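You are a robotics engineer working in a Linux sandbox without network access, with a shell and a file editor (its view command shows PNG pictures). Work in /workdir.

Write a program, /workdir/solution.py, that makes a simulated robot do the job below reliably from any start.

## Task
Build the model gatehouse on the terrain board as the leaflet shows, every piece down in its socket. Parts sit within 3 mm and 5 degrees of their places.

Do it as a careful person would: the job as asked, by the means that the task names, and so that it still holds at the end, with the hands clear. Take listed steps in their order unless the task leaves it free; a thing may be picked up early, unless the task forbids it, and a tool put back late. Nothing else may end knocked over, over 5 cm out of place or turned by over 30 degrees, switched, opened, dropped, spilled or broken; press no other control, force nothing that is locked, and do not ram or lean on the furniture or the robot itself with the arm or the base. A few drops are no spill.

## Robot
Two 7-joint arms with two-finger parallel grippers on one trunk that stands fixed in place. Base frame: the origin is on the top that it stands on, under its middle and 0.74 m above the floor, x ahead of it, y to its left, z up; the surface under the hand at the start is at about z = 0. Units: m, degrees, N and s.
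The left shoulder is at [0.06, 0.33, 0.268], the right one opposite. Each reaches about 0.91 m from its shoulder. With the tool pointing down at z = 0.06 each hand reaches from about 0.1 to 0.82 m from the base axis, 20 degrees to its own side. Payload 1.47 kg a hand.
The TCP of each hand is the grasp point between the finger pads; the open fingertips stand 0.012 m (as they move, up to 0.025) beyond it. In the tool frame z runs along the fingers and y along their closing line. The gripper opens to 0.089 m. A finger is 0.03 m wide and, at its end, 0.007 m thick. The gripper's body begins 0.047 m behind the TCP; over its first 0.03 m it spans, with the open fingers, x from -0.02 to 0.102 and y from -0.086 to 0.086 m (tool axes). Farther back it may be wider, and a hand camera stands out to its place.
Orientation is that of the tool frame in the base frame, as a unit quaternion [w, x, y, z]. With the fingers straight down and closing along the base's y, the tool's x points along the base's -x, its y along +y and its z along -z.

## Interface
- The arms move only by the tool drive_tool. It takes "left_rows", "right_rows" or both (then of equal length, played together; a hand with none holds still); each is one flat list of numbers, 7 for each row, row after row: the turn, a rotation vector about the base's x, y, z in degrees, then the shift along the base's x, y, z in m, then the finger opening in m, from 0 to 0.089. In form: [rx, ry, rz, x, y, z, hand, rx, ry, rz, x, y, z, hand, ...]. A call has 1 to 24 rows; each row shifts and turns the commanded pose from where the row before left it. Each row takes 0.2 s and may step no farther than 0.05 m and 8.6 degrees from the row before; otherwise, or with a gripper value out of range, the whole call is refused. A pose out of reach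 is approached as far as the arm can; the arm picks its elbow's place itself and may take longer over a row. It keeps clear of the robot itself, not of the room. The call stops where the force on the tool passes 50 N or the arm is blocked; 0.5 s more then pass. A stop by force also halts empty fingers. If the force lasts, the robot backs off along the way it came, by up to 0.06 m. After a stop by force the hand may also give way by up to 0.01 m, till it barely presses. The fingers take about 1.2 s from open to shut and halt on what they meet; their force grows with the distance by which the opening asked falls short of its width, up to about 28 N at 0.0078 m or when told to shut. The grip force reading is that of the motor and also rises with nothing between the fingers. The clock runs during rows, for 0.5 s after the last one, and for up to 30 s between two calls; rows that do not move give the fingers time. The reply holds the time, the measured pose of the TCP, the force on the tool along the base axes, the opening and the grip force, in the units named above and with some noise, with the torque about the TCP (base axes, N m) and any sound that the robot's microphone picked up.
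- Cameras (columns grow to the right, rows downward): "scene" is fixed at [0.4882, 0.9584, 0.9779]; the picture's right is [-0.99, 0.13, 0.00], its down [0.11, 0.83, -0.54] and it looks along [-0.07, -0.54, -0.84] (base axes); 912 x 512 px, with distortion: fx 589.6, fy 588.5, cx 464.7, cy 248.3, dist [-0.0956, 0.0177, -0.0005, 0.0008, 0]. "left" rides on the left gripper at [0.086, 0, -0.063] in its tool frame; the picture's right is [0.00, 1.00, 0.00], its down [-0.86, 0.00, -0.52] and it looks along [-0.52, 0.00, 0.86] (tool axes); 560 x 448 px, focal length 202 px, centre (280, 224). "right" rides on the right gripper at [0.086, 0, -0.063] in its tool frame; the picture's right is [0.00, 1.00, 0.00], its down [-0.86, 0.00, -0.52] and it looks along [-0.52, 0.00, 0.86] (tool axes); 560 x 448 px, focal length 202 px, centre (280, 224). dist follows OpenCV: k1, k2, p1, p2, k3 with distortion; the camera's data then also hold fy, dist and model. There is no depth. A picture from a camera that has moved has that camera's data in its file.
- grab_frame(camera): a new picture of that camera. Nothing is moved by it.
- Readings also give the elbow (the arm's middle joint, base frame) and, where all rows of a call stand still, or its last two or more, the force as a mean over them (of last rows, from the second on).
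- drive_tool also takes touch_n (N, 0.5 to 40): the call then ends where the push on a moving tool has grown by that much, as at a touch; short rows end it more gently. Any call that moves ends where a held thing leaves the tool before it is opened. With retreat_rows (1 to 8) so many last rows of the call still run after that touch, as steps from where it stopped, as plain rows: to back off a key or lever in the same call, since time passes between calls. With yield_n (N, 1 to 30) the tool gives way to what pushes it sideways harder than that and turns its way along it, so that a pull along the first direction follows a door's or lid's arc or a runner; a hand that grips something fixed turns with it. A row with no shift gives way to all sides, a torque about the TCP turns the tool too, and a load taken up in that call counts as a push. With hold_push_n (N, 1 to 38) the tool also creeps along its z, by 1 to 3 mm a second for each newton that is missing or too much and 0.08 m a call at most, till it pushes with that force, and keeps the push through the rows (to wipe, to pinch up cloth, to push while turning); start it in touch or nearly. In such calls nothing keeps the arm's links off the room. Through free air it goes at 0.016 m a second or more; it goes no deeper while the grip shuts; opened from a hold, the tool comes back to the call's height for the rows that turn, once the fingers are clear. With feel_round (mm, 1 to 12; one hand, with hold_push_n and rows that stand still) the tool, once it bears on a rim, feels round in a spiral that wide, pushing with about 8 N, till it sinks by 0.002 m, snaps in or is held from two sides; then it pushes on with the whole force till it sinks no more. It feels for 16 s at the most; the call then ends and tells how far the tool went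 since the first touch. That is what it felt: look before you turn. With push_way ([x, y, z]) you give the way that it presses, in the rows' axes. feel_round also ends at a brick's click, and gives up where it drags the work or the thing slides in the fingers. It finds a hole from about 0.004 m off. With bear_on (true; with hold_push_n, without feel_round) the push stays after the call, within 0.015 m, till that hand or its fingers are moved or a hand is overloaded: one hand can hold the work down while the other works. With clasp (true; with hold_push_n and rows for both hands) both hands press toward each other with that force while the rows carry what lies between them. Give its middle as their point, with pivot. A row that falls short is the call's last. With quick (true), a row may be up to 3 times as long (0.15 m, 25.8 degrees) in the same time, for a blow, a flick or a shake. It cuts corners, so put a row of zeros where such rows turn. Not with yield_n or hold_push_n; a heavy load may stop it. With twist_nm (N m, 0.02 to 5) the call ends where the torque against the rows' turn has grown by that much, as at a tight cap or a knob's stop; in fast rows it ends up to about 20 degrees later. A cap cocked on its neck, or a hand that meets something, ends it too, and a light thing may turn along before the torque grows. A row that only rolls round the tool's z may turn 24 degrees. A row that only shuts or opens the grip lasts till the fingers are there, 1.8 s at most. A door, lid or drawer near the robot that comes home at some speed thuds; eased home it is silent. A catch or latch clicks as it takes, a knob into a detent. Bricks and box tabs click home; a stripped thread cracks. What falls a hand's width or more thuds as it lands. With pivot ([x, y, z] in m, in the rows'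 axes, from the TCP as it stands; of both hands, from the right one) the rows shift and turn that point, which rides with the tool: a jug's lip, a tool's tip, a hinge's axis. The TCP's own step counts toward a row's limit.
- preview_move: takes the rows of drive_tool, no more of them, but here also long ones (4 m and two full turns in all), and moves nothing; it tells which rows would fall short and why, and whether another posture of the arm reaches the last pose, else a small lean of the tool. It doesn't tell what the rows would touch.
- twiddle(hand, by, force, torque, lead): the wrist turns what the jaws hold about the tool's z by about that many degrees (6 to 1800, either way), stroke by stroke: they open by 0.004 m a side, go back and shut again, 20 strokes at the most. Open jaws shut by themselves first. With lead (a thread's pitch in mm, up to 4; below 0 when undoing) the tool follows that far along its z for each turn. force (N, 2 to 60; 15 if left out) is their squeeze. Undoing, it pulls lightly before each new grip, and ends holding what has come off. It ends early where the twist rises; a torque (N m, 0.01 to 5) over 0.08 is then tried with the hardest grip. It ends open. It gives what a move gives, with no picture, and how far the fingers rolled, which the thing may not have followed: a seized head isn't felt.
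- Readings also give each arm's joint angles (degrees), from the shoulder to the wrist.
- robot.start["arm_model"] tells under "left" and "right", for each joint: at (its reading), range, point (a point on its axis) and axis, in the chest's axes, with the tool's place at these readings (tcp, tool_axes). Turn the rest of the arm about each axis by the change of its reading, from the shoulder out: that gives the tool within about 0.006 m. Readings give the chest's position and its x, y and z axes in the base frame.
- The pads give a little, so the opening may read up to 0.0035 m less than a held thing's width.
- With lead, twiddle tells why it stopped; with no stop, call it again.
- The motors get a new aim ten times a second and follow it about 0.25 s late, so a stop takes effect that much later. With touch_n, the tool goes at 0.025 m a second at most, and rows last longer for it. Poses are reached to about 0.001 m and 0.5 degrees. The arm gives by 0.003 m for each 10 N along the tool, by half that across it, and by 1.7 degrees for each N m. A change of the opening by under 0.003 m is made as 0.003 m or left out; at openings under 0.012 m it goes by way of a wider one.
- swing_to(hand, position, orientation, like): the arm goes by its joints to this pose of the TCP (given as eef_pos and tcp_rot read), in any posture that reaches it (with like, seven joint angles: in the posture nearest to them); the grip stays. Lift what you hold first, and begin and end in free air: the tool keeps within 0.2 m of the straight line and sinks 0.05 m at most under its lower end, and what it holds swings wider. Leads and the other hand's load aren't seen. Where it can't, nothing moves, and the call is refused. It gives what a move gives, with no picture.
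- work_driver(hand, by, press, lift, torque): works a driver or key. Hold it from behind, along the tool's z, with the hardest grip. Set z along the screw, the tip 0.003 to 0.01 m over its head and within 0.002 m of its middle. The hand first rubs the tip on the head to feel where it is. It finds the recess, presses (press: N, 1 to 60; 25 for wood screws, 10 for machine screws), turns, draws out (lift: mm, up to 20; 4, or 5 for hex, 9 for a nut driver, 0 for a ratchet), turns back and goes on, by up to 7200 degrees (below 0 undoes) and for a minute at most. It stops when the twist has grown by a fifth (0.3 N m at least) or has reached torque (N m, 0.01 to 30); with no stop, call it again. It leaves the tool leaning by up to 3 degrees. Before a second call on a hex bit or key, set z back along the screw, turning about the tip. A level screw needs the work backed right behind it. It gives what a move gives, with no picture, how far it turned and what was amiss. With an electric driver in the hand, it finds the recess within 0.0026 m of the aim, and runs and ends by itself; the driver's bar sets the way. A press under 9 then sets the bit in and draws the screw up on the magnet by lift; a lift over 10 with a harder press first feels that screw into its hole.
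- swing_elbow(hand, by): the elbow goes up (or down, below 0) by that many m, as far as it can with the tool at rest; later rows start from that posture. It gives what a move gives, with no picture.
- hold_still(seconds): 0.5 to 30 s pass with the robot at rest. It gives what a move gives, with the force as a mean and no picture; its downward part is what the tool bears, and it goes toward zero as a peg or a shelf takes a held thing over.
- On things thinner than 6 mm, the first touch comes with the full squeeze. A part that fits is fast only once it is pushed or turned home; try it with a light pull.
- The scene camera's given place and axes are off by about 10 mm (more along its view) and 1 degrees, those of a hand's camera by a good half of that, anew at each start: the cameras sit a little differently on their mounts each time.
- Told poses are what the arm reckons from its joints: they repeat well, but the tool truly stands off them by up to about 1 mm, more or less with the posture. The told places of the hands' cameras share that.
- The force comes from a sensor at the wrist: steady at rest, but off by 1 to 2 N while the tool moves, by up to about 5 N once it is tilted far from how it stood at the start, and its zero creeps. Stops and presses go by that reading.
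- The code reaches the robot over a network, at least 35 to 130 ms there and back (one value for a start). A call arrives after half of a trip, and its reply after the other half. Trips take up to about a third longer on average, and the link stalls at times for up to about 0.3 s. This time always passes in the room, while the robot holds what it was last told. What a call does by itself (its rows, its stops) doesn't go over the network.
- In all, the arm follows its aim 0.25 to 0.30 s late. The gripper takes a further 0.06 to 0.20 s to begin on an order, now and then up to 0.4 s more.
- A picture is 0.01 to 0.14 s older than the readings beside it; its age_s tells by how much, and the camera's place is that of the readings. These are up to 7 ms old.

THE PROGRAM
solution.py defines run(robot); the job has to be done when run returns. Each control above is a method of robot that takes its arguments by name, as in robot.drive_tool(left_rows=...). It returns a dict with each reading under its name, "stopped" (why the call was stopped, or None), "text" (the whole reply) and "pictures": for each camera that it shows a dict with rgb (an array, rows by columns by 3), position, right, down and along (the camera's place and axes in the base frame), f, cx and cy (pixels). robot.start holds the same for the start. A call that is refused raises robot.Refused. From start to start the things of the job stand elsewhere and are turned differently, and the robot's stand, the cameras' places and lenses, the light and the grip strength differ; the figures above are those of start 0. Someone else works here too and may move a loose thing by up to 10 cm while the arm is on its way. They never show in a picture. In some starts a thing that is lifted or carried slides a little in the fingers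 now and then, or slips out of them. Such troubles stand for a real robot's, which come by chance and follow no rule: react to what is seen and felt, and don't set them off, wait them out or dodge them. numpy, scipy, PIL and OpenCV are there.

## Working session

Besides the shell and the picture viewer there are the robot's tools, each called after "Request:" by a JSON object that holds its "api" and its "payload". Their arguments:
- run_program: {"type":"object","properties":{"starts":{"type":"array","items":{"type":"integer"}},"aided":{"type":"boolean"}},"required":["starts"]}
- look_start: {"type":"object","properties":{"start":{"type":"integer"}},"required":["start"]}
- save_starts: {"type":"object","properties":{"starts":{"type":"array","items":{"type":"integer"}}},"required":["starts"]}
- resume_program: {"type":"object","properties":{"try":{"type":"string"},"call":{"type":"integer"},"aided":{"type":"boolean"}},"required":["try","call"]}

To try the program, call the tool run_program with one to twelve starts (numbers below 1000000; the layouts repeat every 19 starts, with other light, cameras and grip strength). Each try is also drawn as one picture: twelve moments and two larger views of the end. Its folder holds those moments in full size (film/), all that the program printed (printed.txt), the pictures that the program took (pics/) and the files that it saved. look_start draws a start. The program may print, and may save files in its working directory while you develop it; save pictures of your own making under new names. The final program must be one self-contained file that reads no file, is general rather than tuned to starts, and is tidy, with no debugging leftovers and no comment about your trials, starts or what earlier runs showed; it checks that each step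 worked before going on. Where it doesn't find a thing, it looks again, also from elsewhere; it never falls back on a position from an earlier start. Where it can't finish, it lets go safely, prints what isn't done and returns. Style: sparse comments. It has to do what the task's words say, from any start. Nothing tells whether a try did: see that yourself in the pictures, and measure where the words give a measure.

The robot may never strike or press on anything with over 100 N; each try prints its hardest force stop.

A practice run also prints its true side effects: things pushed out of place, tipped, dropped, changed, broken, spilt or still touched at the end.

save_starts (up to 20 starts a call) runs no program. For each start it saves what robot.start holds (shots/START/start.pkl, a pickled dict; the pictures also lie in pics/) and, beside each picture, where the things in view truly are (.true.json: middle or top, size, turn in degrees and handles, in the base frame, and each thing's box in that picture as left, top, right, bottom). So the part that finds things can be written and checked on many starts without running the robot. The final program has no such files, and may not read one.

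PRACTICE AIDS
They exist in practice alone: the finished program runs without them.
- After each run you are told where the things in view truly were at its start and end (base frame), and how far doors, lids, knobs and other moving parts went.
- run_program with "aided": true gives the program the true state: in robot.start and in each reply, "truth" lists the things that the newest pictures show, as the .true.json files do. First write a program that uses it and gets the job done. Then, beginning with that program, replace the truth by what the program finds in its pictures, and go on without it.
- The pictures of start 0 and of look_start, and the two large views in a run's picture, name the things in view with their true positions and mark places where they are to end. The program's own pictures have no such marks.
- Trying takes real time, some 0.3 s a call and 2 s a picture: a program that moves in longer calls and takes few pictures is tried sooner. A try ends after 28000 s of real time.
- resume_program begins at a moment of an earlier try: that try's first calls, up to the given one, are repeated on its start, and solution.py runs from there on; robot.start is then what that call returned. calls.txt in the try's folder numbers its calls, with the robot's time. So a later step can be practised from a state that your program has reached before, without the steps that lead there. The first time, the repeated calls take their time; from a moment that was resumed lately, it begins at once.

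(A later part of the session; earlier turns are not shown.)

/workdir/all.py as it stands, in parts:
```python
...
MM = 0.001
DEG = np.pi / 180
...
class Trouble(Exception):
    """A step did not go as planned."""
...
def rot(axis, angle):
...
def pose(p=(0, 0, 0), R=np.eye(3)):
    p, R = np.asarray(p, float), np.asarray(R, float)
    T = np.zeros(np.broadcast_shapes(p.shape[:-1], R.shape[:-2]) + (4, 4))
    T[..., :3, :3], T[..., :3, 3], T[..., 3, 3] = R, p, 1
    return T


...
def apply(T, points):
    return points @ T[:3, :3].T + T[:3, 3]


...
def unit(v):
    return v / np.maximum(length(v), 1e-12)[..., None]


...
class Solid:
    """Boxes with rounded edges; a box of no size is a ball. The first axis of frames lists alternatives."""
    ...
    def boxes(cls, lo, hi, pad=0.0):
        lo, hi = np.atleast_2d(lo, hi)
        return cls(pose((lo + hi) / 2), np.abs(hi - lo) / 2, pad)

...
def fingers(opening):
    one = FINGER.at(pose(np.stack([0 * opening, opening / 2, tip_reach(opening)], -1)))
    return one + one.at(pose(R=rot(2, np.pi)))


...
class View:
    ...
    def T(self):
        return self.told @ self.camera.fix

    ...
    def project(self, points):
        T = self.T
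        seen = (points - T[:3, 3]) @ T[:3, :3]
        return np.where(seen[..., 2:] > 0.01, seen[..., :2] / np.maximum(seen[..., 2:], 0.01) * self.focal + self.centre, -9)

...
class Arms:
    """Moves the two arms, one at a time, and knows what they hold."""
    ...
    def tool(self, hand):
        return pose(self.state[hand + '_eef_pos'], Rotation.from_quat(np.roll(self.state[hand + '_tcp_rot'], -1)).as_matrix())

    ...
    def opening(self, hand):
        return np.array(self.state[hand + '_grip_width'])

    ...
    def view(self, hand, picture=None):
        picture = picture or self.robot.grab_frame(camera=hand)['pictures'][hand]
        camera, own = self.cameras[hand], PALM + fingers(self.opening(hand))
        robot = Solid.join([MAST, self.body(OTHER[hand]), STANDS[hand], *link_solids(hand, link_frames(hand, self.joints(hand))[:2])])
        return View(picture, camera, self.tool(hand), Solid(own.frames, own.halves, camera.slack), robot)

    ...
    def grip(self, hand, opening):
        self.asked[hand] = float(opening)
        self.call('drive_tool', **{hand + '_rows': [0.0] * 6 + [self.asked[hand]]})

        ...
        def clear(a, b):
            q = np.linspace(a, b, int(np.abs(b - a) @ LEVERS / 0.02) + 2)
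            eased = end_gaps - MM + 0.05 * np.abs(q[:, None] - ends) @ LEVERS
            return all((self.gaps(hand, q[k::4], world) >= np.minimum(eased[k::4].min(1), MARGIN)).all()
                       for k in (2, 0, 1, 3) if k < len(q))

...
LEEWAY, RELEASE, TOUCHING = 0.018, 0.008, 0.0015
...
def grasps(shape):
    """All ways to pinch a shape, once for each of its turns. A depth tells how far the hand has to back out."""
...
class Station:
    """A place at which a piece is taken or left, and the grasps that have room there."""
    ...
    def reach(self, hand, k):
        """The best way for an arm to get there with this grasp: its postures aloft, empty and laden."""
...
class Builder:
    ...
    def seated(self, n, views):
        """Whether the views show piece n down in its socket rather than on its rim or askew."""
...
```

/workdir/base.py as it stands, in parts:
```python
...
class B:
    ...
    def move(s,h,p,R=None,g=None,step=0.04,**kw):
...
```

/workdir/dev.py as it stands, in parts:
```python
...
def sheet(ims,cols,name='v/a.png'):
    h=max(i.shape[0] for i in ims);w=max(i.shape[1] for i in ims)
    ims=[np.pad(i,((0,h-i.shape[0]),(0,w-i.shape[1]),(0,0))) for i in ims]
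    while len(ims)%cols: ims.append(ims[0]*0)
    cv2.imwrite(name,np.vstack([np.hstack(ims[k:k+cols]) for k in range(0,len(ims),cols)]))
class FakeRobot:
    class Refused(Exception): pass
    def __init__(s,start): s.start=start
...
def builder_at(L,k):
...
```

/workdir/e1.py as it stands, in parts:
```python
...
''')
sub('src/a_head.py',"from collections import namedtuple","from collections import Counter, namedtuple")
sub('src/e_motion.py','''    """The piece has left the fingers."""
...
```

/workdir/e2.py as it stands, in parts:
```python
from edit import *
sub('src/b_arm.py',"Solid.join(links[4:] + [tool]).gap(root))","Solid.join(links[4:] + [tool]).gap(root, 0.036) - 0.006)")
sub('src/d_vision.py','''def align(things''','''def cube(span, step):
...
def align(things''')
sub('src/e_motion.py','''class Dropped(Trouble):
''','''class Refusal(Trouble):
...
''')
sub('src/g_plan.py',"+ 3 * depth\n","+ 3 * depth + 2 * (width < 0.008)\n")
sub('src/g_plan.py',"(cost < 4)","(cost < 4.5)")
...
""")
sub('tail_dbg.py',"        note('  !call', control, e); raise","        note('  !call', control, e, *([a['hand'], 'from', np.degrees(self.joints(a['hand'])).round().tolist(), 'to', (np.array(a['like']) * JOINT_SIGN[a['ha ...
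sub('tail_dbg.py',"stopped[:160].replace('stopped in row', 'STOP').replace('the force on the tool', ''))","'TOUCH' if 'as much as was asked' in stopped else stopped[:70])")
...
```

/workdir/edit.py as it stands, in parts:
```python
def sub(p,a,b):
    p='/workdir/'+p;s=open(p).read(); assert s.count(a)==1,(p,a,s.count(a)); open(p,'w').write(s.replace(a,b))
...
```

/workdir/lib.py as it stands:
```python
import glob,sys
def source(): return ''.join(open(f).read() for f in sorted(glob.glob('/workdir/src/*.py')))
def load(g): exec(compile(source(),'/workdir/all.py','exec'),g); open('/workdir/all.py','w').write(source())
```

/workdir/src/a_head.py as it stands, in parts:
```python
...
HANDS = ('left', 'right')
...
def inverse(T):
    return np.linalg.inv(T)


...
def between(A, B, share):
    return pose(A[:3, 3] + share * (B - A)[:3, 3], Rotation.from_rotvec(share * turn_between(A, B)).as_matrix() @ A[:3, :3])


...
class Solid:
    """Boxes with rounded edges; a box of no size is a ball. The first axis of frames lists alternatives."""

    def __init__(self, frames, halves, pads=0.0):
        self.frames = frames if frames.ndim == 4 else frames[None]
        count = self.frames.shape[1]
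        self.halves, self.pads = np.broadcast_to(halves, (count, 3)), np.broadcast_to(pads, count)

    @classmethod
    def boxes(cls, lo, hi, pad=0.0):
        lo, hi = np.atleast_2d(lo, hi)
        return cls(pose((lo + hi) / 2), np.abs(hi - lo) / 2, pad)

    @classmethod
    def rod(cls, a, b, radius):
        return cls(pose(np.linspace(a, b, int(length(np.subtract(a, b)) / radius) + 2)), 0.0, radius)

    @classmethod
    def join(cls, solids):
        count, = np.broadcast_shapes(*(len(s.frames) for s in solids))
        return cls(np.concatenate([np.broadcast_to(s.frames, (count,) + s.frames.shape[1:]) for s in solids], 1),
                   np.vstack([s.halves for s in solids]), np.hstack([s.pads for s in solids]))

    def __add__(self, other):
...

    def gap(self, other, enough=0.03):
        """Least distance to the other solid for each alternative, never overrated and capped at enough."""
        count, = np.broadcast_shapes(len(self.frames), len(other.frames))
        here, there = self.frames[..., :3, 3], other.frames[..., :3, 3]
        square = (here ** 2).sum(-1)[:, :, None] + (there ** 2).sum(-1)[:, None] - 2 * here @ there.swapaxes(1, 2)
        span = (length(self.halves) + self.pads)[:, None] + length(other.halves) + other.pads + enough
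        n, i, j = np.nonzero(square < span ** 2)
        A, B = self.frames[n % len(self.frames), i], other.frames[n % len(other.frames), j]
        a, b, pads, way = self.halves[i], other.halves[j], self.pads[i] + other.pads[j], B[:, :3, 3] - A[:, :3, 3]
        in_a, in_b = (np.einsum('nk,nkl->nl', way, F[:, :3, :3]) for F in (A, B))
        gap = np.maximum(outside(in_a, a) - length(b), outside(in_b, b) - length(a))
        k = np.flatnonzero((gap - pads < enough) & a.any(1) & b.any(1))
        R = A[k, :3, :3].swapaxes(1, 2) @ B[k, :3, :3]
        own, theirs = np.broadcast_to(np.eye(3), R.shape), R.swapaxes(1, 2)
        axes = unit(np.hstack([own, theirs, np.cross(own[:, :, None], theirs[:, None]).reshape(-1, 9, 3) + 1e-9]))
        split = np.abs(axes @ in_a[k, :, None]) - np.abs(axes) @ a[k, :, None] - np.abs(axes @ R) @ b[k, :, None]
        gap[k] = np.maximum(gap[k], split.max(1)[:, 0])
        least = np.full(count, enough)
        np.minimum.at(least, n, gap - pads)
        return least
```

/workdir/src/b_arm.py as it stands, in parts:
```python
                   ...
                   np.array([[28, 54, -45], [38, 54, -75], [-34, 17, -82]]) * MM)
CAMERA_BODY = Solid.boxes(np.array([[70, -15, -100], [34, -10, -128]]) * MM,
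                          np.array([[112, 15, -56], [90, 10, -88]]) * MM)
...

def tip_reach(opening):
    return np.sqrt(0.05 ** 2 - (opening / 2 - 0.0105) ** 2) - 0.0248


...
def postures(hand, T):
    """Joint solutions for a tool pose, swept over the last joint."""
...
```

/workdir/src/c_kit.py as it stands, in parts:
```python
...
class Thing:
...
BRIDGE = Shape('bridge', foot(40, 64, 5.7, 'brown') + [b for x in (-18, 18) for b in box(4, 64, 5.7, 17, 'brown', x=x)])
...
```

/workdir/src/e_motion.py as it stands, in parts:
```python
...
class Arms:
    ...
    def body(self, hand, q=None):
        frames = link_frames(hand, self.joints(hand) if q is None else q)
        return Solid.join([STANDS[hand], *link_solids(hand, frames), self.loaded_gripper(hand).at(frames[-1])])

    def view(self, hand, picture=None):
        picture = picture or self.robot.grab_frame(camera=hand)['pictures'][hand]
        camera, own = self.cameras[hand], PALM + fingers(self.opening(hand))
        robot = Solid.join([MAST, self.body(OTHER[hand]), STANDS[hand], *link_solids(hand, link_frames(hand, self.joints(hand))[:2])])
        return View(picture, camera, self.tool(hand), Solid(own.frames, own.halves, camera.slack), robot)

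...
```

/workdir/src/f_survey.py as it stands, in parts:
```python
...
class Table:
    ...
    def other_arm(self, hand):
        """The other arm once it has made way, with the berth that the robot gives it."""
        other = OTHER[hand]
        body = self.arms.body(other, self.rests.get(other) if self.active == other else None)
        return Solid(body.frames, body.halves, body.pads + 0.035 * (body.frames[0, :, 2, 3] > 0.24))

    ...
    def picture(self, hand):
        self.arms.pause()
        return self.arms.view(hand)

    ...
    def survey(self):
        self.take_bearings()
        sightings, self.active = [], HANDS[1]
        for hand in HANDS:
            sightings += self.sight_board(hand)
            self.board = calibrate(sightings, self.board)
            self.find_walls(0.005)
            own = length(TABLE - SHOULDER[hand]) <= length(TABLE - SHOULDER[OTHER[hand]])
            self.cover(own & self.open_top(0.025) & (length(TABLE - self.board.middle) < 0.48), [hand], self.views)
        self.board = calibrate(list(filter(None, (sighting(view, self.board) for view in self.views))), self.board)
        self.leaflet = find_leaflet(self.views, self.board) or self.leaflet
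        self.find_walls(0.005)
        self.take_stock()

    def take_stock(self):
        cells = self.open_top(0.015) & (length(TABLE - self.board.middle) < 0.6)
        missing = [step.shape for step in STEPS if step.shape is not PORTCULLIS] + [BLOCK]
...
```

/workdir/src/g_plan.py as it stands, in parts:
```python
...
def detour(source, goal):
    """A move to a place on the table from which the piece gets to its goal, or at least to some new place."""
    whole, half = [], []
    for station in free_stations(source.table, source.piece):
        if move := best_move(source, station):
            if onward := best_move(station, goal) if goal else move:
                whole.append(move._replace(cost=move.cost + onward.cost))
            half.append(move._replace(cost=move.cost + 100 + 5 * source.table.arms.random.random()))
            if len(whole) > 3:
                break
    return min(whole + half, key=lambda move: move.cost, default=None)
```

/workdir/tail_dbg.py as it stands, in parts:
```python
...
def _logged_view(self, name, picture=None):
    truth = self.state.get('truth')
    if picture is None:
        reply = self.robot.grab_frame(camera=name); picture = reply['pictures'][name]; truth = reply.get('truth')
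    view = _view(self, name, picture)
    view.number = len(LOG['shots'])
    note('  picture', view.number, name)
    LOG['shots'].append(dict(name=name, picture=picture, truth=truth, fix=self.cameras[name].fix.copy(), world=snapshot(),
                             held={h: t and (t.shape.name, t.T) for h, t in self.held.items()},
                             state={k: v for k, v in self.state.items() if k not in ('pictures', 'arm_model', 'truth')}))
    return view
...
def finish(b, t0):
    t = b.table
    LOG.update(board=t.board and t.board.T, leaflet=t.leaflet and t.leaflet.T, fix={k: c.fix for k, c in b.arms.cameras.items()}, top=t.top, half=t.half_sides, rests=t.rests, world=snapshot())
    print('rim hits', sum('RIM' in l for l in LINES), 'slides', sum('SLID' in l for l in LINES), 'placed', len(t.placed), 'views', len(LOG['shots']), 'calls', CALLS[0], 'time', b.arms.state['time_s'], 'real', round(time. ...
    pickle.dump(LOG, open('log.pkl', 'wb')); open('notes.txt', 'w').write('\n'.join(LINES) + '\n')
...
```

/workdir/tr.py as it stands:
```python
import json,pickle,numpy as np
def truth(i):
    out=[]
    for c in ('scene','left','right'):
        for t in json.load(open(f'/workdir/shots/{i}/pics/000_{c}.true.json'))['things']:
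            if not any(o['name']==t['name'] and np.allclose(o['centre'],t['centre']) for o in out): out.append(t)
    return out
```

View /workdir/v/a.png

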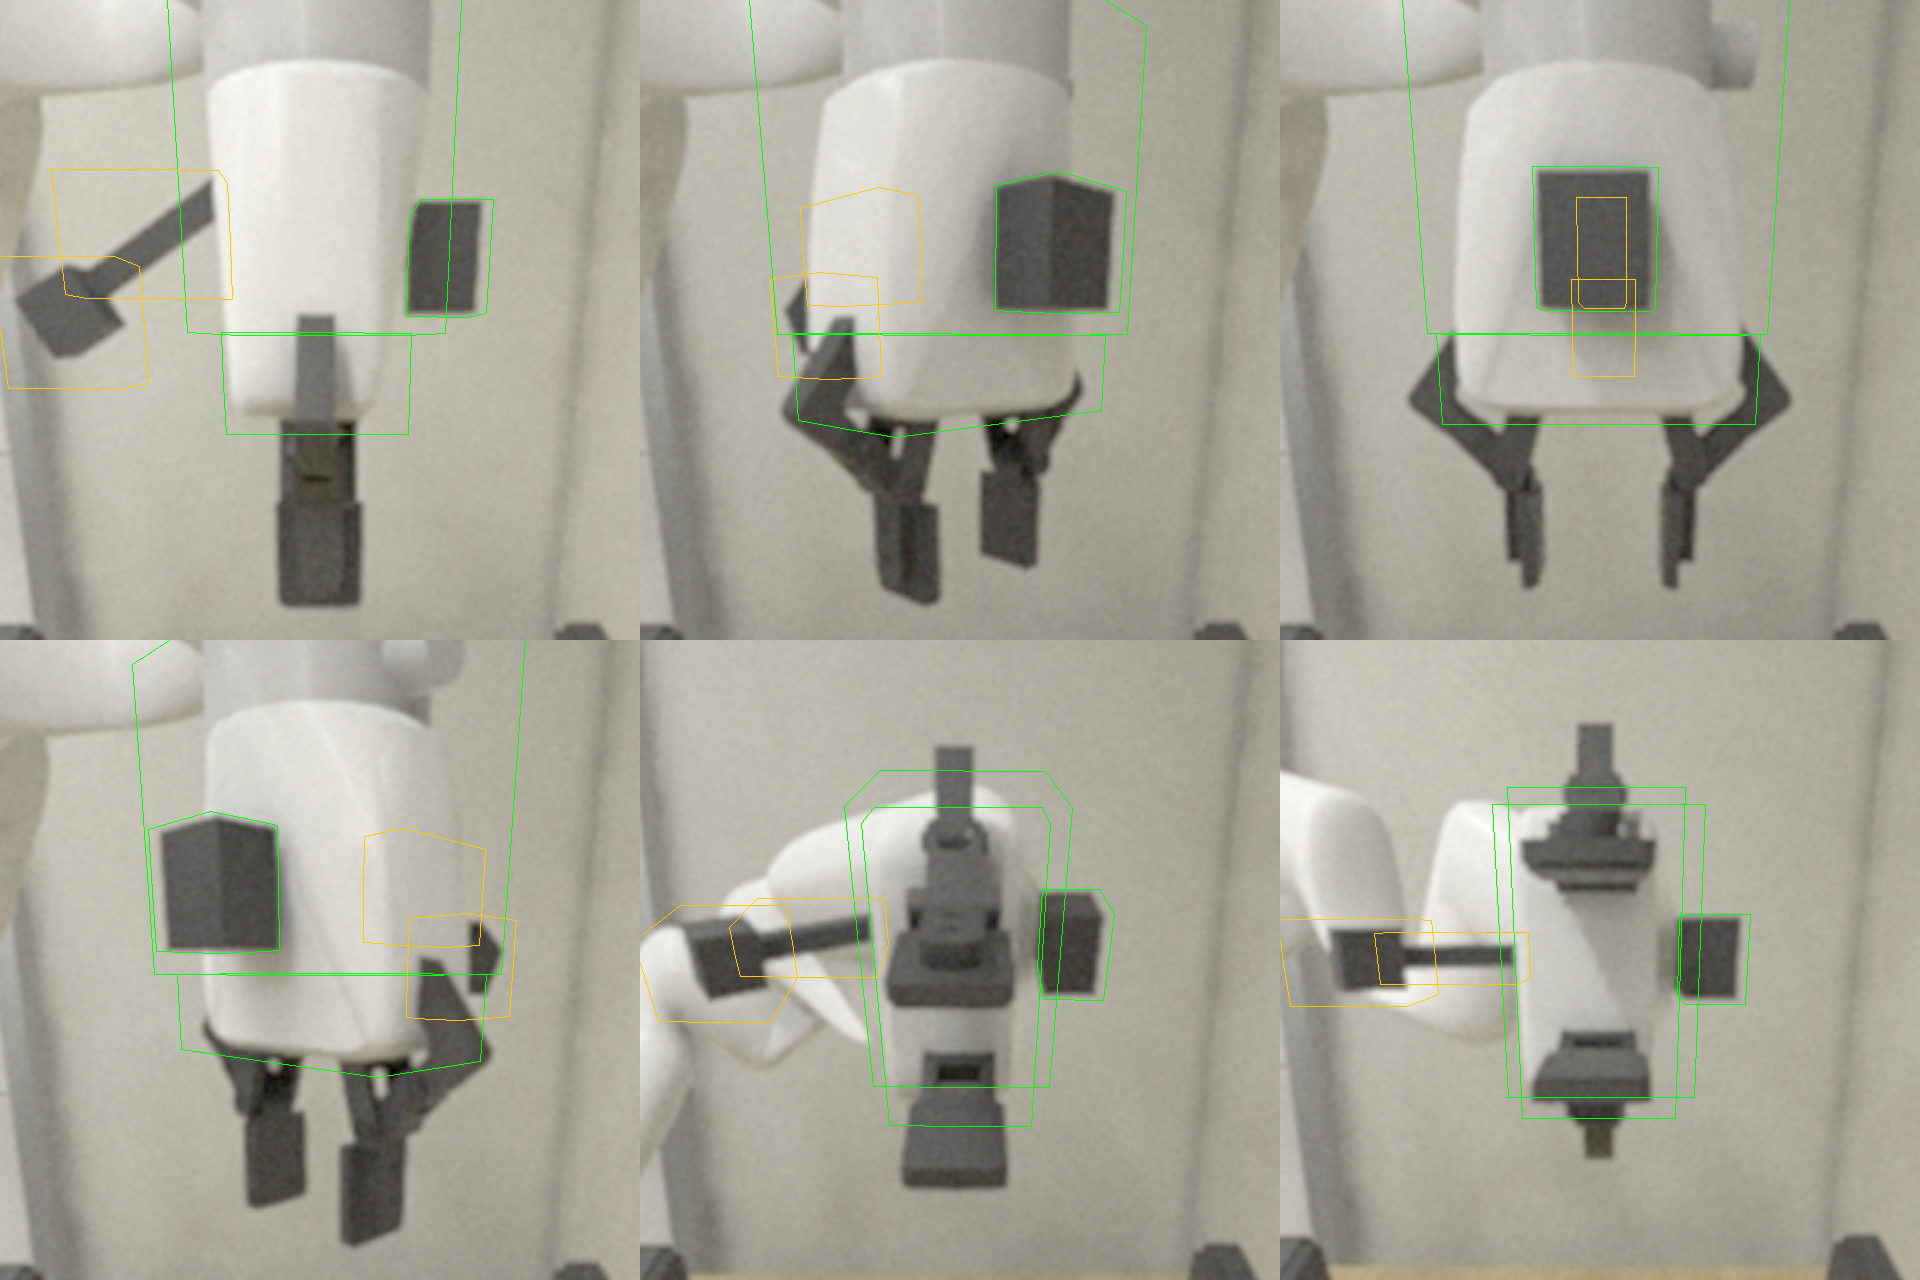

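```bash
cd /workdir && export OMP_NUM_THREADS=1 && cat edit.py && cat > t33.py <<'E'
from dev import *
G=pickle.load(open('runs/016_start8/grip.pkl','rb'));fix=pickle.load(open('fix8.pkl','rb'))
def rounded(rows):
    rows=np.array(rows,float)*MM;pad=rows[:,6:]
    return Solid.boxes(rows[:,:3]+pad,rows[:,3:6]-pad,pad[:,0])
P=rounded([(-24,-52,-80,24,52,-46,5),(-30,-51,-120,30,51,-62,15),(-35,-50,-165,35,50,-68,24),(-39,-48,-200,39,48,-88,36),(-12,30,-174,12,54,-148,4),(-55,-16,-118,-30,16,-82,0)])
C=Solid(pose(np.array([[.0905,0,-.0755],[.056,0,-.102]]),rot(1,-np.array([31,36])*DEG)),np.array([[13,12,13],[34,5,6]])*MM)
sph=unit(np.random.default_rng(0).normal(size=(400,3)))
ims=[]
for st,pic in G:
    a=Arms(FakeRobot(st));a.cameras['right'].fix=fix['right'];a.cameras['right'].slack=MM
    v=a.view('right',pic);T=a.tool('left')
    c=v.project(apply(T,np.array([[0,0,-.1]])))[0];K=2.9;size=640;o=size/2-K*c
    im=cv2.warpAffine(pic['rgb'][...,::-1].copy(),np.array([[K,0,o[0]],[0,K,o[1]]],float),(size,size),flags=cv2.INTER_CUBIC)
    im=(255*(im/255.)**1.2).astype(np.uint8)
    for s,col in ((P,(0,255,0)),(C,(0,100,255)),(fingers(a.opening('left')),(255,100,0))):
        m=np.zeros((size,size),np.uint8)
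        for F,h,pad in zip(s.frames[0],s.halves,s.pads):
            Q=apply(T@F,np.sign(sph)*h+sph*pad);u=(v.project(Q)*K+o).round().astype(np.int32)
            cv2.fillConvexPoly(m,cv2.convexHull(u),1)
        cv2.drawContours(im,cv2.findContours(m,cv2.RETR_LIST,cv2.CHAIN_APPROX_NONE)[0],-1,col,1)
    ims.append(im)
sheet(ims,3)
E
python3 t33.py
```

```text
def sub(p,a,b):
    p='/workdir/'+p;s=open(p).read(); assert s.count(a)==1,(p,a,s.count(a)); open(p,'w').write(s.replace(a,b))
def between(p,a,b,new):
    p='/workdir/'+p;s=open(p).read(); i=s.index(a); j=s.index(b,i+1) if b else len(s); open(p,'w').write(s[:i]+new+s[j:])
```

View /workdir/v/a.png

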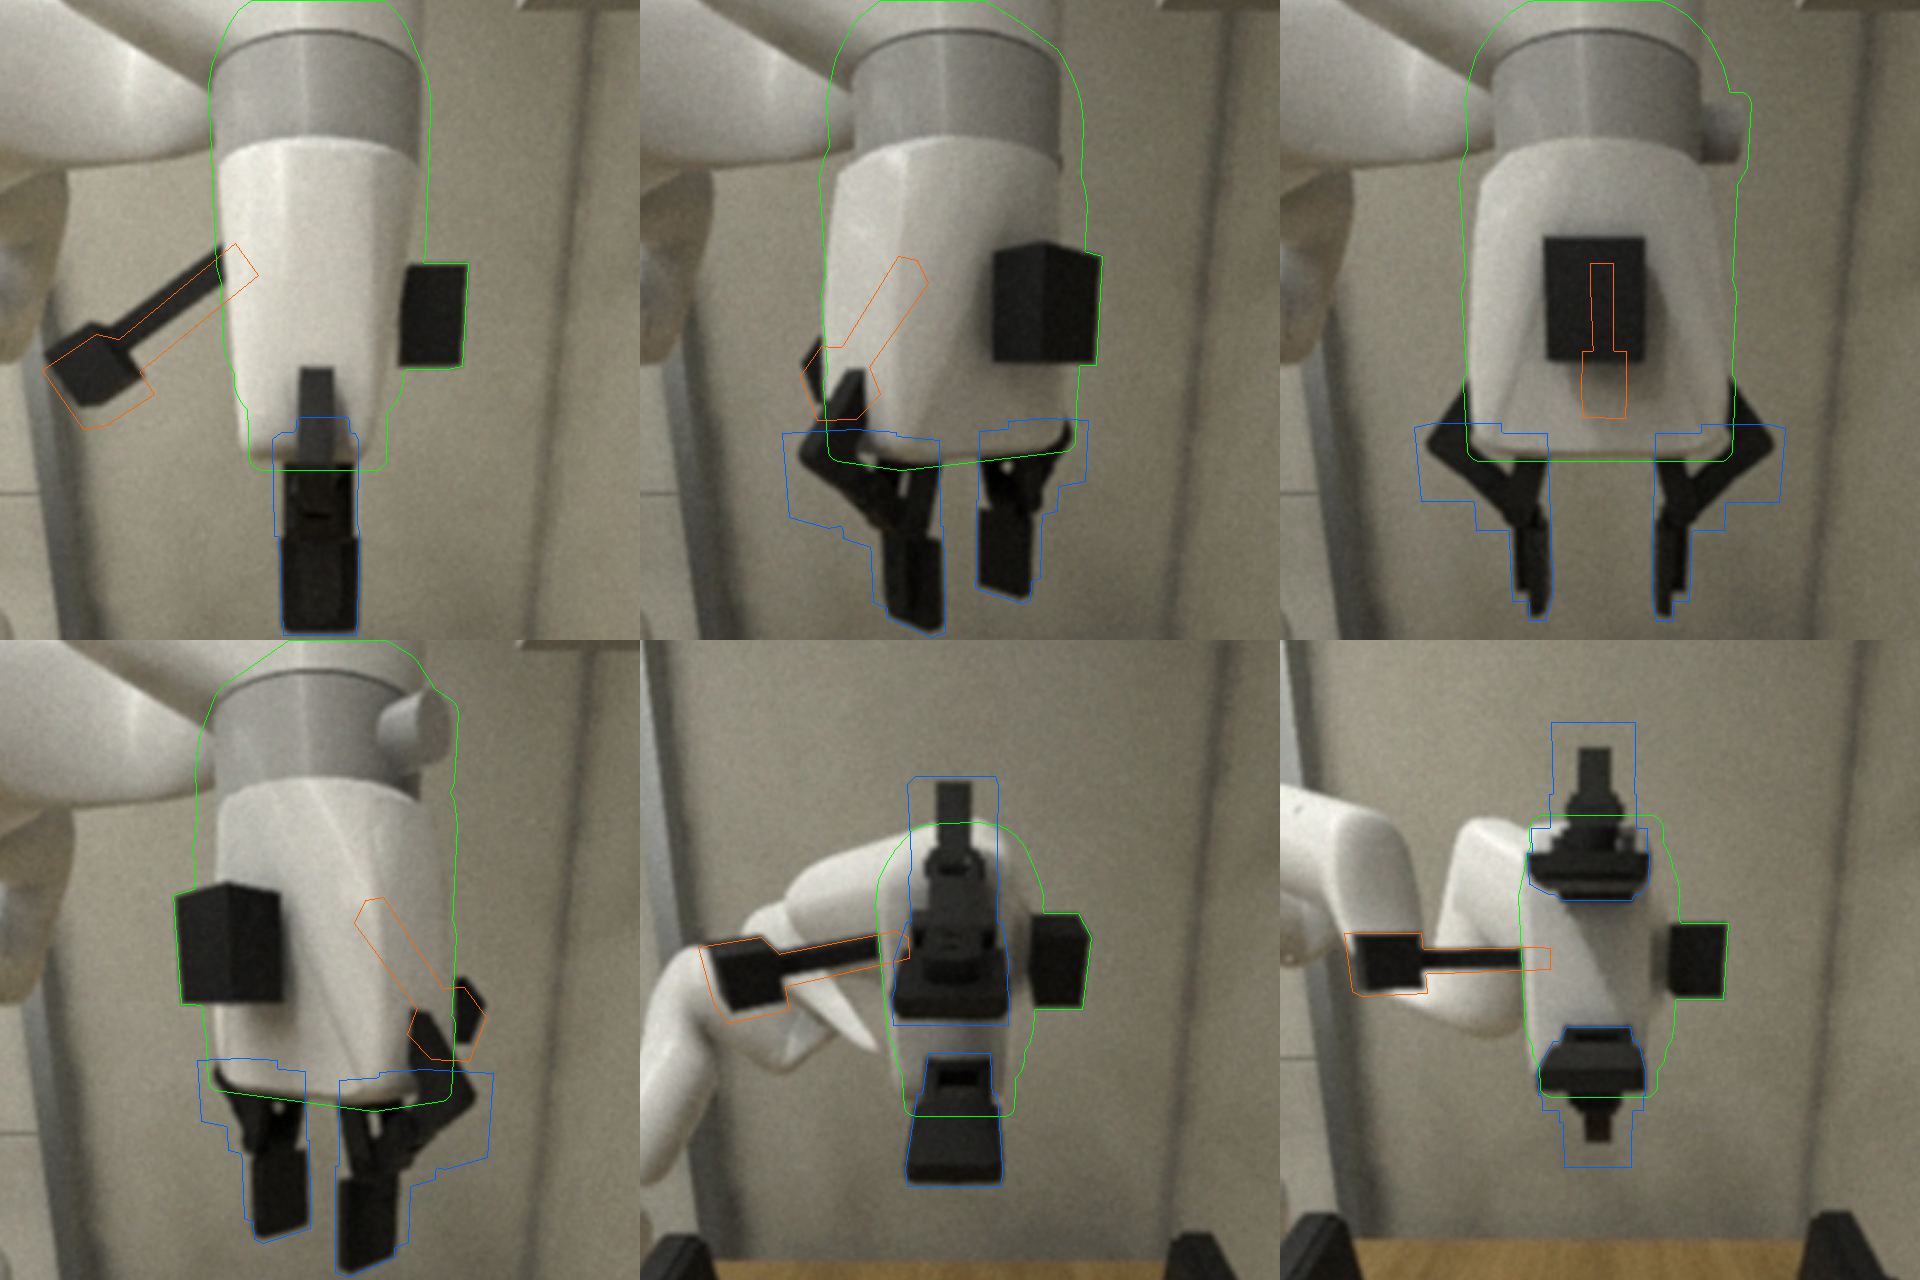

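```bash
cd /workdir && export OMP_NUM_THREADS=1 && python3 - <<'E'
from edit import *
between('src/b_arm.py','PALM =','CAMERA_BODY =','''PALM = Solid.rounded([(-22, -52, -80, 28, 52, -46, 5), (-29, -51, -120, 33, 51, -62, 15), (-35, -50, -165, 37, 50, -68, 24),
                      (-39, -46, -200, 39, 46, -88, 37), (-12, -54, -174, 12, 54, -148, 4), (-56, -16, -118, -30, 16, -82, 0)])
''')
between('src/b_arm.py','CAMERA_BODY =','\n\ndef tip_reach','''CAMERA_BODY = Solid.rounded([(70, -15, -100, 112, 15, -56, 3), (30, -9, -130, 90, 9, -88, 3)])
FINGER = Solid.rounded([(-15, 0, -9, 15, 7, 0, 0), (-15, 0, -45, 15, 14, -9, 0), (-13, 0, -78, 13, 28, -40, 0),
                        (-9, 20, -95, 9, 50, -52, 0)])
''')
sub('src/a_head.py','''    @classmethod
    def rod(''','''    @classmethod
    def rounded(cls, rows):
        """From rows of two opposite corners and the radius of the edges, in mm."""
        lo, hi, pad = np.hsplit(np.array(rows) * MM, [3, 6])
        return cls.boxes(lo + pad, hi - pad, pad[:, 0])

    @classmethod
    def rod(''')
E
grep -n "Solid.boxes" src/*.py; cat t18.py; tail -40 runs/015_start5/notes.txt | cut -c1-200
```

```text
src/b_arm.py:22:                 + Solid.boxes(np.array([-0.1, -0.025, -0.268]), np.array([0, 0.025, -0.2]))
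src/b_arm.py:25:        + Solid.boxes(np.array([[-0.115, -0.025, 0.06], [-0.25, -0.1, 0.82]]),
src/c_kit.py:36:        self.solid, self.bounds = Solid.boxes(lo, hi), Solid.boxes(lo.min(0), hi.max(0))
src/c_kit.py:141:LEAFLET_STAND = Solid.boxes(np.array([-0.21, 0, 0]), np.array([0.21, 0.1, 0.265])).at(inverse(LEAFLET_LEAN))
src/f_survey.py:15:    return Solid.boxes(*(np.array([b[k:k + 3] for b in boxes]) for k in (0, 3)))
src/h_build.py:237:        over_board = Solid.boxes(BOARD.lo.min(0) + 0.01 * UP, BOARD.hi.max(0) + 0.2 * UP).at(table.board.T)
from dev import *
import sys
def fake_builder(t):
    b=Builder.__new__(Builder);b.table=t;b.arms=t.arms;return b
if __name__=='__main__':
  for i in map(int,sys.argv[1:]):
    t=truth_table(i);b=fake_builder(t);t0=time.time();msg=[]
    for n,(shape,p,depth) in enumerate(STEPS):
        C=[x for x in t.loose if x.shape is shape]
        for hop in range(3):
            if not C: msg.append('?');break
            try: m,final=b.plan(n,C)
            except Trouble: msg.append(f'{shape.name[:4]}:NONE{C[0].middle[:2].round(2)}');t.loose.remove(C[0]);break
            g=grasps(shape).tools[m.take];tilt=np.degrees(np.arccos(-g[2,2]))*np.sign(g[2,0]);t.active=m.hand
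            msg.append(f'{shape.name[:4]}:{m.hand[0]}{m.cost:.1f}'+(f'/{tilt:.0f}' if abs(tilt)>1 else '')+('' if final else '>'))
            t.loose.remove(m.source.piece)
            if final: break
            t.loose.append(m.target.piece);C=[m.target.piece]
        t.placed[n]=Thing(shape,b.seat(n))
    print(i,' '.join(msg),round(time.time()-t0),flush=True)
  drive [0.2, -0.0, 109.5] miss [-0.3, -0.1, 0.3] [-0.2, 0.2, 0.0] F [-1.1, -0.8, 0.0] w 48.1 
  picture 241 left
  sees bridge True [0.8, -0.1, 0.0] 0.2 0.75
  done set_down
STEP 13 bridge t=2460 left cost 102.1 at [0.43, 0.52, 0.01] grasp [0.0, 0.0, 29.8] z [0.0, 0.0, -1.0] final False
  picture 242 left
  sees bridge True [-0.4, 0.2, 0.0] -0.5 0.76
  drive [-0.4, 0.3, -80.2] miss [-0.3, -0.4, -0.9] [-0.2, 0.1, -0.0] F [-1.2, -1.4, -0.5] w 58.0 
  picture 243 left
  sees bridge True [-0.3, -0.1, -0.0] 0.2 0.82
  drive [-0.4, -0.1, -29.3] miss [-0.0, -0.0, 0.3] [-0.1, -0.1, -0.3] F [-0.9, -1.3, -0.5] w 58.0 
  drive [0.0, 0.0, 110.0] miss [-0.3, -0.2, 0.1] [0.0, 0.0, 0.0] F [-0.8, -1.2, -0.4] w 40.0 
  picture 244 left
  held kept [-0.0, -0.1, 0.6] [-0.0, 0.2, -0.1] ev [0.72, 0.76] true-fit [-0.5, 0.8, -0.5] zspan 0.0
  drive [0.0, -0.3, -84.0] miss [0.2, 0.1, 0.1] [-0.2, -0.1, 0.0] F [-0.7, -1.5, -0.6] w 40.0 
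  picture 245 left
  held kept [-0.1, -0.2, 0.4] [-0.0, 0.3, -0.0] ev [0.77, 0.85] true-fit [-0.2, 0.1, 0.1] zspan -0.0
  drive [-0.1, -0.1, -33.6] miss [0.3, 0.6, 8.0] [0.2, 0.1, -0.0] F [-0.9, -1.2, 0.1] w 40.0 TOUCH
  drive [0.1, -0.1, 109.5] miss [-0.3, -0.4, -0.4] [-0.0, -0.1, -0.0] F [-1.1, -0.8, -0.5] w 48.1 
  picture 246 left
  sees bridge True [1.0, 0.1, 0.0] 0.0 0.75
  done set_down
STEP 13 bridge t=2526 left cost 101.7 at [0.11, 0.74, 0.01] grasp [0.0, 0.0, 29.8] z [0.0, 0.0, -1.0] final False
  picture 247 left
  sees bridge True [-0.4, 0.1, 0.0] -0.2 0.75
  drive [-1.0, 0.4, -80.0] miss [0.4, 0.3, 0.1] [-0.3, -0.0, 0.1] F [-0.6, -1.1, -0.3] w 58.0 
  picture 248 left
  sees bridge True [-0.5, 0.4, 0.0] 0.3 0.79
  drive [-0.9, 0.1, -29.6] miss [0.1, 0.5, 0.2] [-0.3, -0.0, -0.2] F [-1.0, -1.3, -0.3] w 58.0 
  drive [0.0, 0.0, 110.0] miss [-0.1, 0.1, -0.4] [0.2, -0.1, -0.0] F [-1.0, -0.9, -0.6] w 40.0 
  picture 249 left
  held kept [-0.1, -0.1, 0.1] [-0.0, 0.3, -0.0] ev [0.78, 0.87] true-fit [-0.6, 0.6, 0.2] zspan 1.0
  drive [-0.7, -0.3, -84.7] miss [0.4, 0.6, 0.2] [-0.1, 0.1, 0.0] F [-1.0, -1.5, -0.8] w 40.0 
  picture 250 left
  held kept [-0.1, -0.3, 0.3] [0.0, 0.3, -0.1] ev [0.77, 0.88] true-fit [0.1, 0.7, -0.6] zspan 0.0
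  drive [-0.1, -0.4, -32.9] miss [0.1, 0.1, 7.7] [-0.1, 0.2, 0.1] F [-0.9, -0.5, 0.3] w 40.0 TOUCH
  drive [-0.3, -0.0, 109.5] miss [0.0, 0.2, 0.1] [0.3, -0.2, 0.0] F [-0.6, -0.9, -0.5] w 48.1 
  picture 251 left
  sees bridge True [0.4, -0.3, 0.0] -0.0 0.82
  done set_down
```

```bash
cd /workdir && export OMP_NUM_THREADS=1 && python3 - <<'E'
from edit import *
sub('src/e_motion.py','Solid(own.frames, own.halves, camera.slack)','own.grown(camera.slack)')
sub('src/f_survey.py','return Solid(body.frames, body.halves, body.pads + 0.035 * (body.frames[0, :, 2, 3] > 0.24))','return body.grown(0.035 * (body.frames[0, :, 2, 3] > 0.24))')
sub('src/a_head.py','''    def gap(self''','''    def grown(self, by):
        return Solid(self.frames, self.halves, self.pads + by)

    def gap(self''')
sub('src/b_arm.py','Solid.boxes(np.array([-0.1, -0.025, -0.268]), np.array([0, 0.025, -0.2]))','Solid.rounded([(-100, -25, -268, 0, 25, -200, 0)])')
between('src/b_arm.py','        + Solid.boxes(np.array([[-0.115','PALM =','''        + Solid.rounded([(-115, -25, 60, 65, 25, 110, 0), (-250, -100, 820, -30, 100, 1000, 0)]))
''')
sub('src/c_kit.py','Solid.boxes(np.array([-0.21, 0, 0]), np.array([0.21, 0.1, 0.265]))','Solid.rounded([(-210, 0, 0, 210, 100, 265, 0)])')
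E
cat > t34.py <<'E'
from dev import *
L=pickle.load(open('runs/015_start5/log.pkl','rb'));b=builder_at(L,242);t=b.table
seat=Thing(BRIDGE,b.seat(13));P=[x for x in t.loose if x.shape is BRIDGE]
S=Station(t,seat,P,RELEASE);K=np.flatnonzero(np.isfinite(S.costs));print(len(K))
for k in K:
  for h in HANDS:
    r=S.reach(h,k)
    if r:
        g=inverse(seat.T)@S.tools[k];q=postures(h,S.tools[k])
        print(h,k,(g[:3,3]*1000).round(1),g[:3,0].round(2),g[:3,2].round(2),round(S.costs[k],2),round(S.grasps.costs[k],2),round(r.cost,2))
E
python3 t34.py
```

```text
112
left 6833 [  0.  -16.   33.8] [ 0.  1. -0.] [-0.  0. -1.] 1.91 2.13 4.88
left 6834 [  0.  -16.   37.8] [ 0.  1. -0.] [-0.  0. -1.] 1.41 3.79 4.87
left 6842 [  0.  -20.   33.8] [ 0.  1. -0.] [-0.  0. -1.] 1.55 2.39 5.23
left 6843 [  0.  -20.   37.8] [ 0.  1. -0.] [-0.  0. -1.] 1.01 4.12 5.19
left 6851 [  0.  -24.   33.8] [ 0.  1. -0.] [-0.  0. -1.] 1.05 2.9 12.57
left 6852 [  0.  -24.   37.8] [ 0.  1. -0.] [-0.  0. -1.] 0.5 4.8 12.57
```

```bash
cd /workdir && export OMP_NUM_THREADS=1 && python3 - <<'E'
from edit import *
sub('src/a_head.py','''        count, = np.broadcast_shapes(len(self.frames), len(other.frames))
        here, there''','''        count, = np.broadcast_shapes(len(self.frames), len(other.frames))
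        if len(self.frames) > 300:
            return np.hstack([Solid(frames, self.halves, self.pads).gap(other, enough)
                              for frames in np.array_split(self.frames, count // 200 + 1)])
        here, there''')
sub('src/f_survey.py','''        self.take_stock()

''','''        self.take_stock()
        self.views.clear()

''')
sub('tail_dbg.py',"dict(name=name, picture=picture, truth","dict(name=name, picture=dict(picture, rgb=cv2.imencode('.png', picture['rgb'], [cv2.IMWRITE_PNG_COMPRESSION, 1])[1]), truth")
sub('tail_dbg.py',"'cpu', round(time.process_time()))","'cpu', round(time.process_time()), 'MB', __import__('resource').getrusage(0).ru_maxrss // 1000)")
s=open('dev.py').read()
s=s.replace("class FakeRobot:","""_pload=pickle.load
def _load(f):
    L=_pload(f)
    if isinstance(L,dict) and 'shots' in L:
        for s in L['shots']:
            if s['picture']['rgb'].ndim<3: s['picture']['rgb']=cv2.imdecode(s['picture']['rgb'],1)
    return L
pickle.load=_load
class FakeRobot:""");open('dev.py','w').write(s)
E
/usr/bin/time -f "%M KB %U s" python3 t18.py 5; df -h /workdir | tail -1; du -sh runs; ls runs | tail -30 | tr '\n' ' '
```

```text
/dev/vda        252G  4.5G   77G   6% /
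3.0G	runs
008_start10 008_start11 008_start2 008_start3 008_start4 008_start5 008_start7 008_start9 009_start4 010_start4 011_start4 012_start1 012_start6 013_start6 014_start1 014_start4 014_start6 015_start0 015_start1 015_start10 015_start11 015_start12 015_start13 015_start2 015_start3 015_start5 015_start7 015_start8 015_start9 016_start8 bash: /usr/bin/time: No such file or directory
```

```bash
cd /workdir && export OMP_NUM_THREADS=1 && cat > mem.py <<'E'
import sys,runpy,resource,time
sys.argv=sys.argv[1:];runpy.run_path(sys.argv[0],run_name='__main__');print('MB',resource.getrusage(0).ru_maxrss//1000,'cpu',round(time.process_time()))
E
python3 mem.py t18.py 5 7 & python3 mem.py t18.py 9 4; wait
```

```text
9 ches:r1.8 curt:l1.3 curt:l3.1/-30 gate:l1.3 port:l4.0 grey:r2.1 grey:l2.6 beig:l1.1 beig:l0.9 batt:l1.2 beig:l1.2/-15 bann:l2.9/-30 roof:l1.4 brid:l4.8/-15 28
5 ches:l2.0 curt:l1.1 curt:l0.9 gate:l1.6/-15 port:l4.7/15 grey:l2.6 grey:r2.0 beig:l1.7/-15 beig:l1.3/-15 batt:l1.2/-15 beig:l2.0/-30 bann:l2.9/30 roof:l1.5 brid:l6.8 30
4 ches:r1.7 curt:l1.1 curt:l1.2 gate:l1.2 port:l4.0 grey:l2.2 grey:l1.8 beig:l1.1 beig:l0.8 batt:l2.0/-30 beig:l1.0 bann:l2.9/-30 roof:l1.5 brid:l5.3 23
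MB 370 cpu 51
7 ches:r1.7 curt:r0.9 curt:r1.0 gate:l2.3/-15 port:l4.7/15 grey:l1.8 grey:r3.5/15 beig:r0.9 beig:r0.8 batt:r1.0 beig:r0.9 bann:r3.3/15 roof:r1.4 brid:r7.4/30> brid:r2.8 25
MB 381 cpu 55
```

```bash
cd /workdir && export OMP_NUM_THREADS=1 && python3 - <<'E'
from edit import *
sub('src/g_plan.py','''                break
    return min(whole + half, key=lambda move: move.cost, default=None)''','''                break
    if goal and not any(goal.reach(hand, k) for k in np.flatnonzero(np.isfinite(goal.costs)) for hand in HANDS):
        raise Trouble(f'no hand gets to the socket of the {goal.piece.shape.name}')
    return min(whole + half, key=lambda move: move.cost, default=None)''')
E
for s in 2 5 8 10 11 12; do echo == $s; awk '/^STEP/{if(n>1)print s, "RIM", n; s=$2" "$3" "$4" "$5" "$6; n=0} /RIM/{n++}' runs/015_start$s/notes.txt; grep -c "seated.*False" runs/015_start$s/notes.txt; done; cat n.sh
```

```text
== 2
0 chest t=187 left cost RIM 4
5 grey storey t=482 left RIM 4
0
== 5
0 chest t=170 left cost RIM 2
6 grey storey t=528 right RIM 4
2
== 8
2
== 10
6 grey storey t=563 left RIM 3
2
== 11
5 grey storey t=488 right RIM 2
0
== 12
1
#!/bin/bash
# short notes: n.sh run from to
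sed -n "/^STEP $2 /,/^STEP $3 /p" runs/$1/notes.txt | grep -v -e "model moved" -e "drive.*[0-9] $" | sed -e 's/ F \[.*\] w/ w/' -e 's/curtain //' | awk '/picture/{p=$2;next}{print (p?"#" p:"") $0;p=""}' | cut -c1-${4:-150}
```

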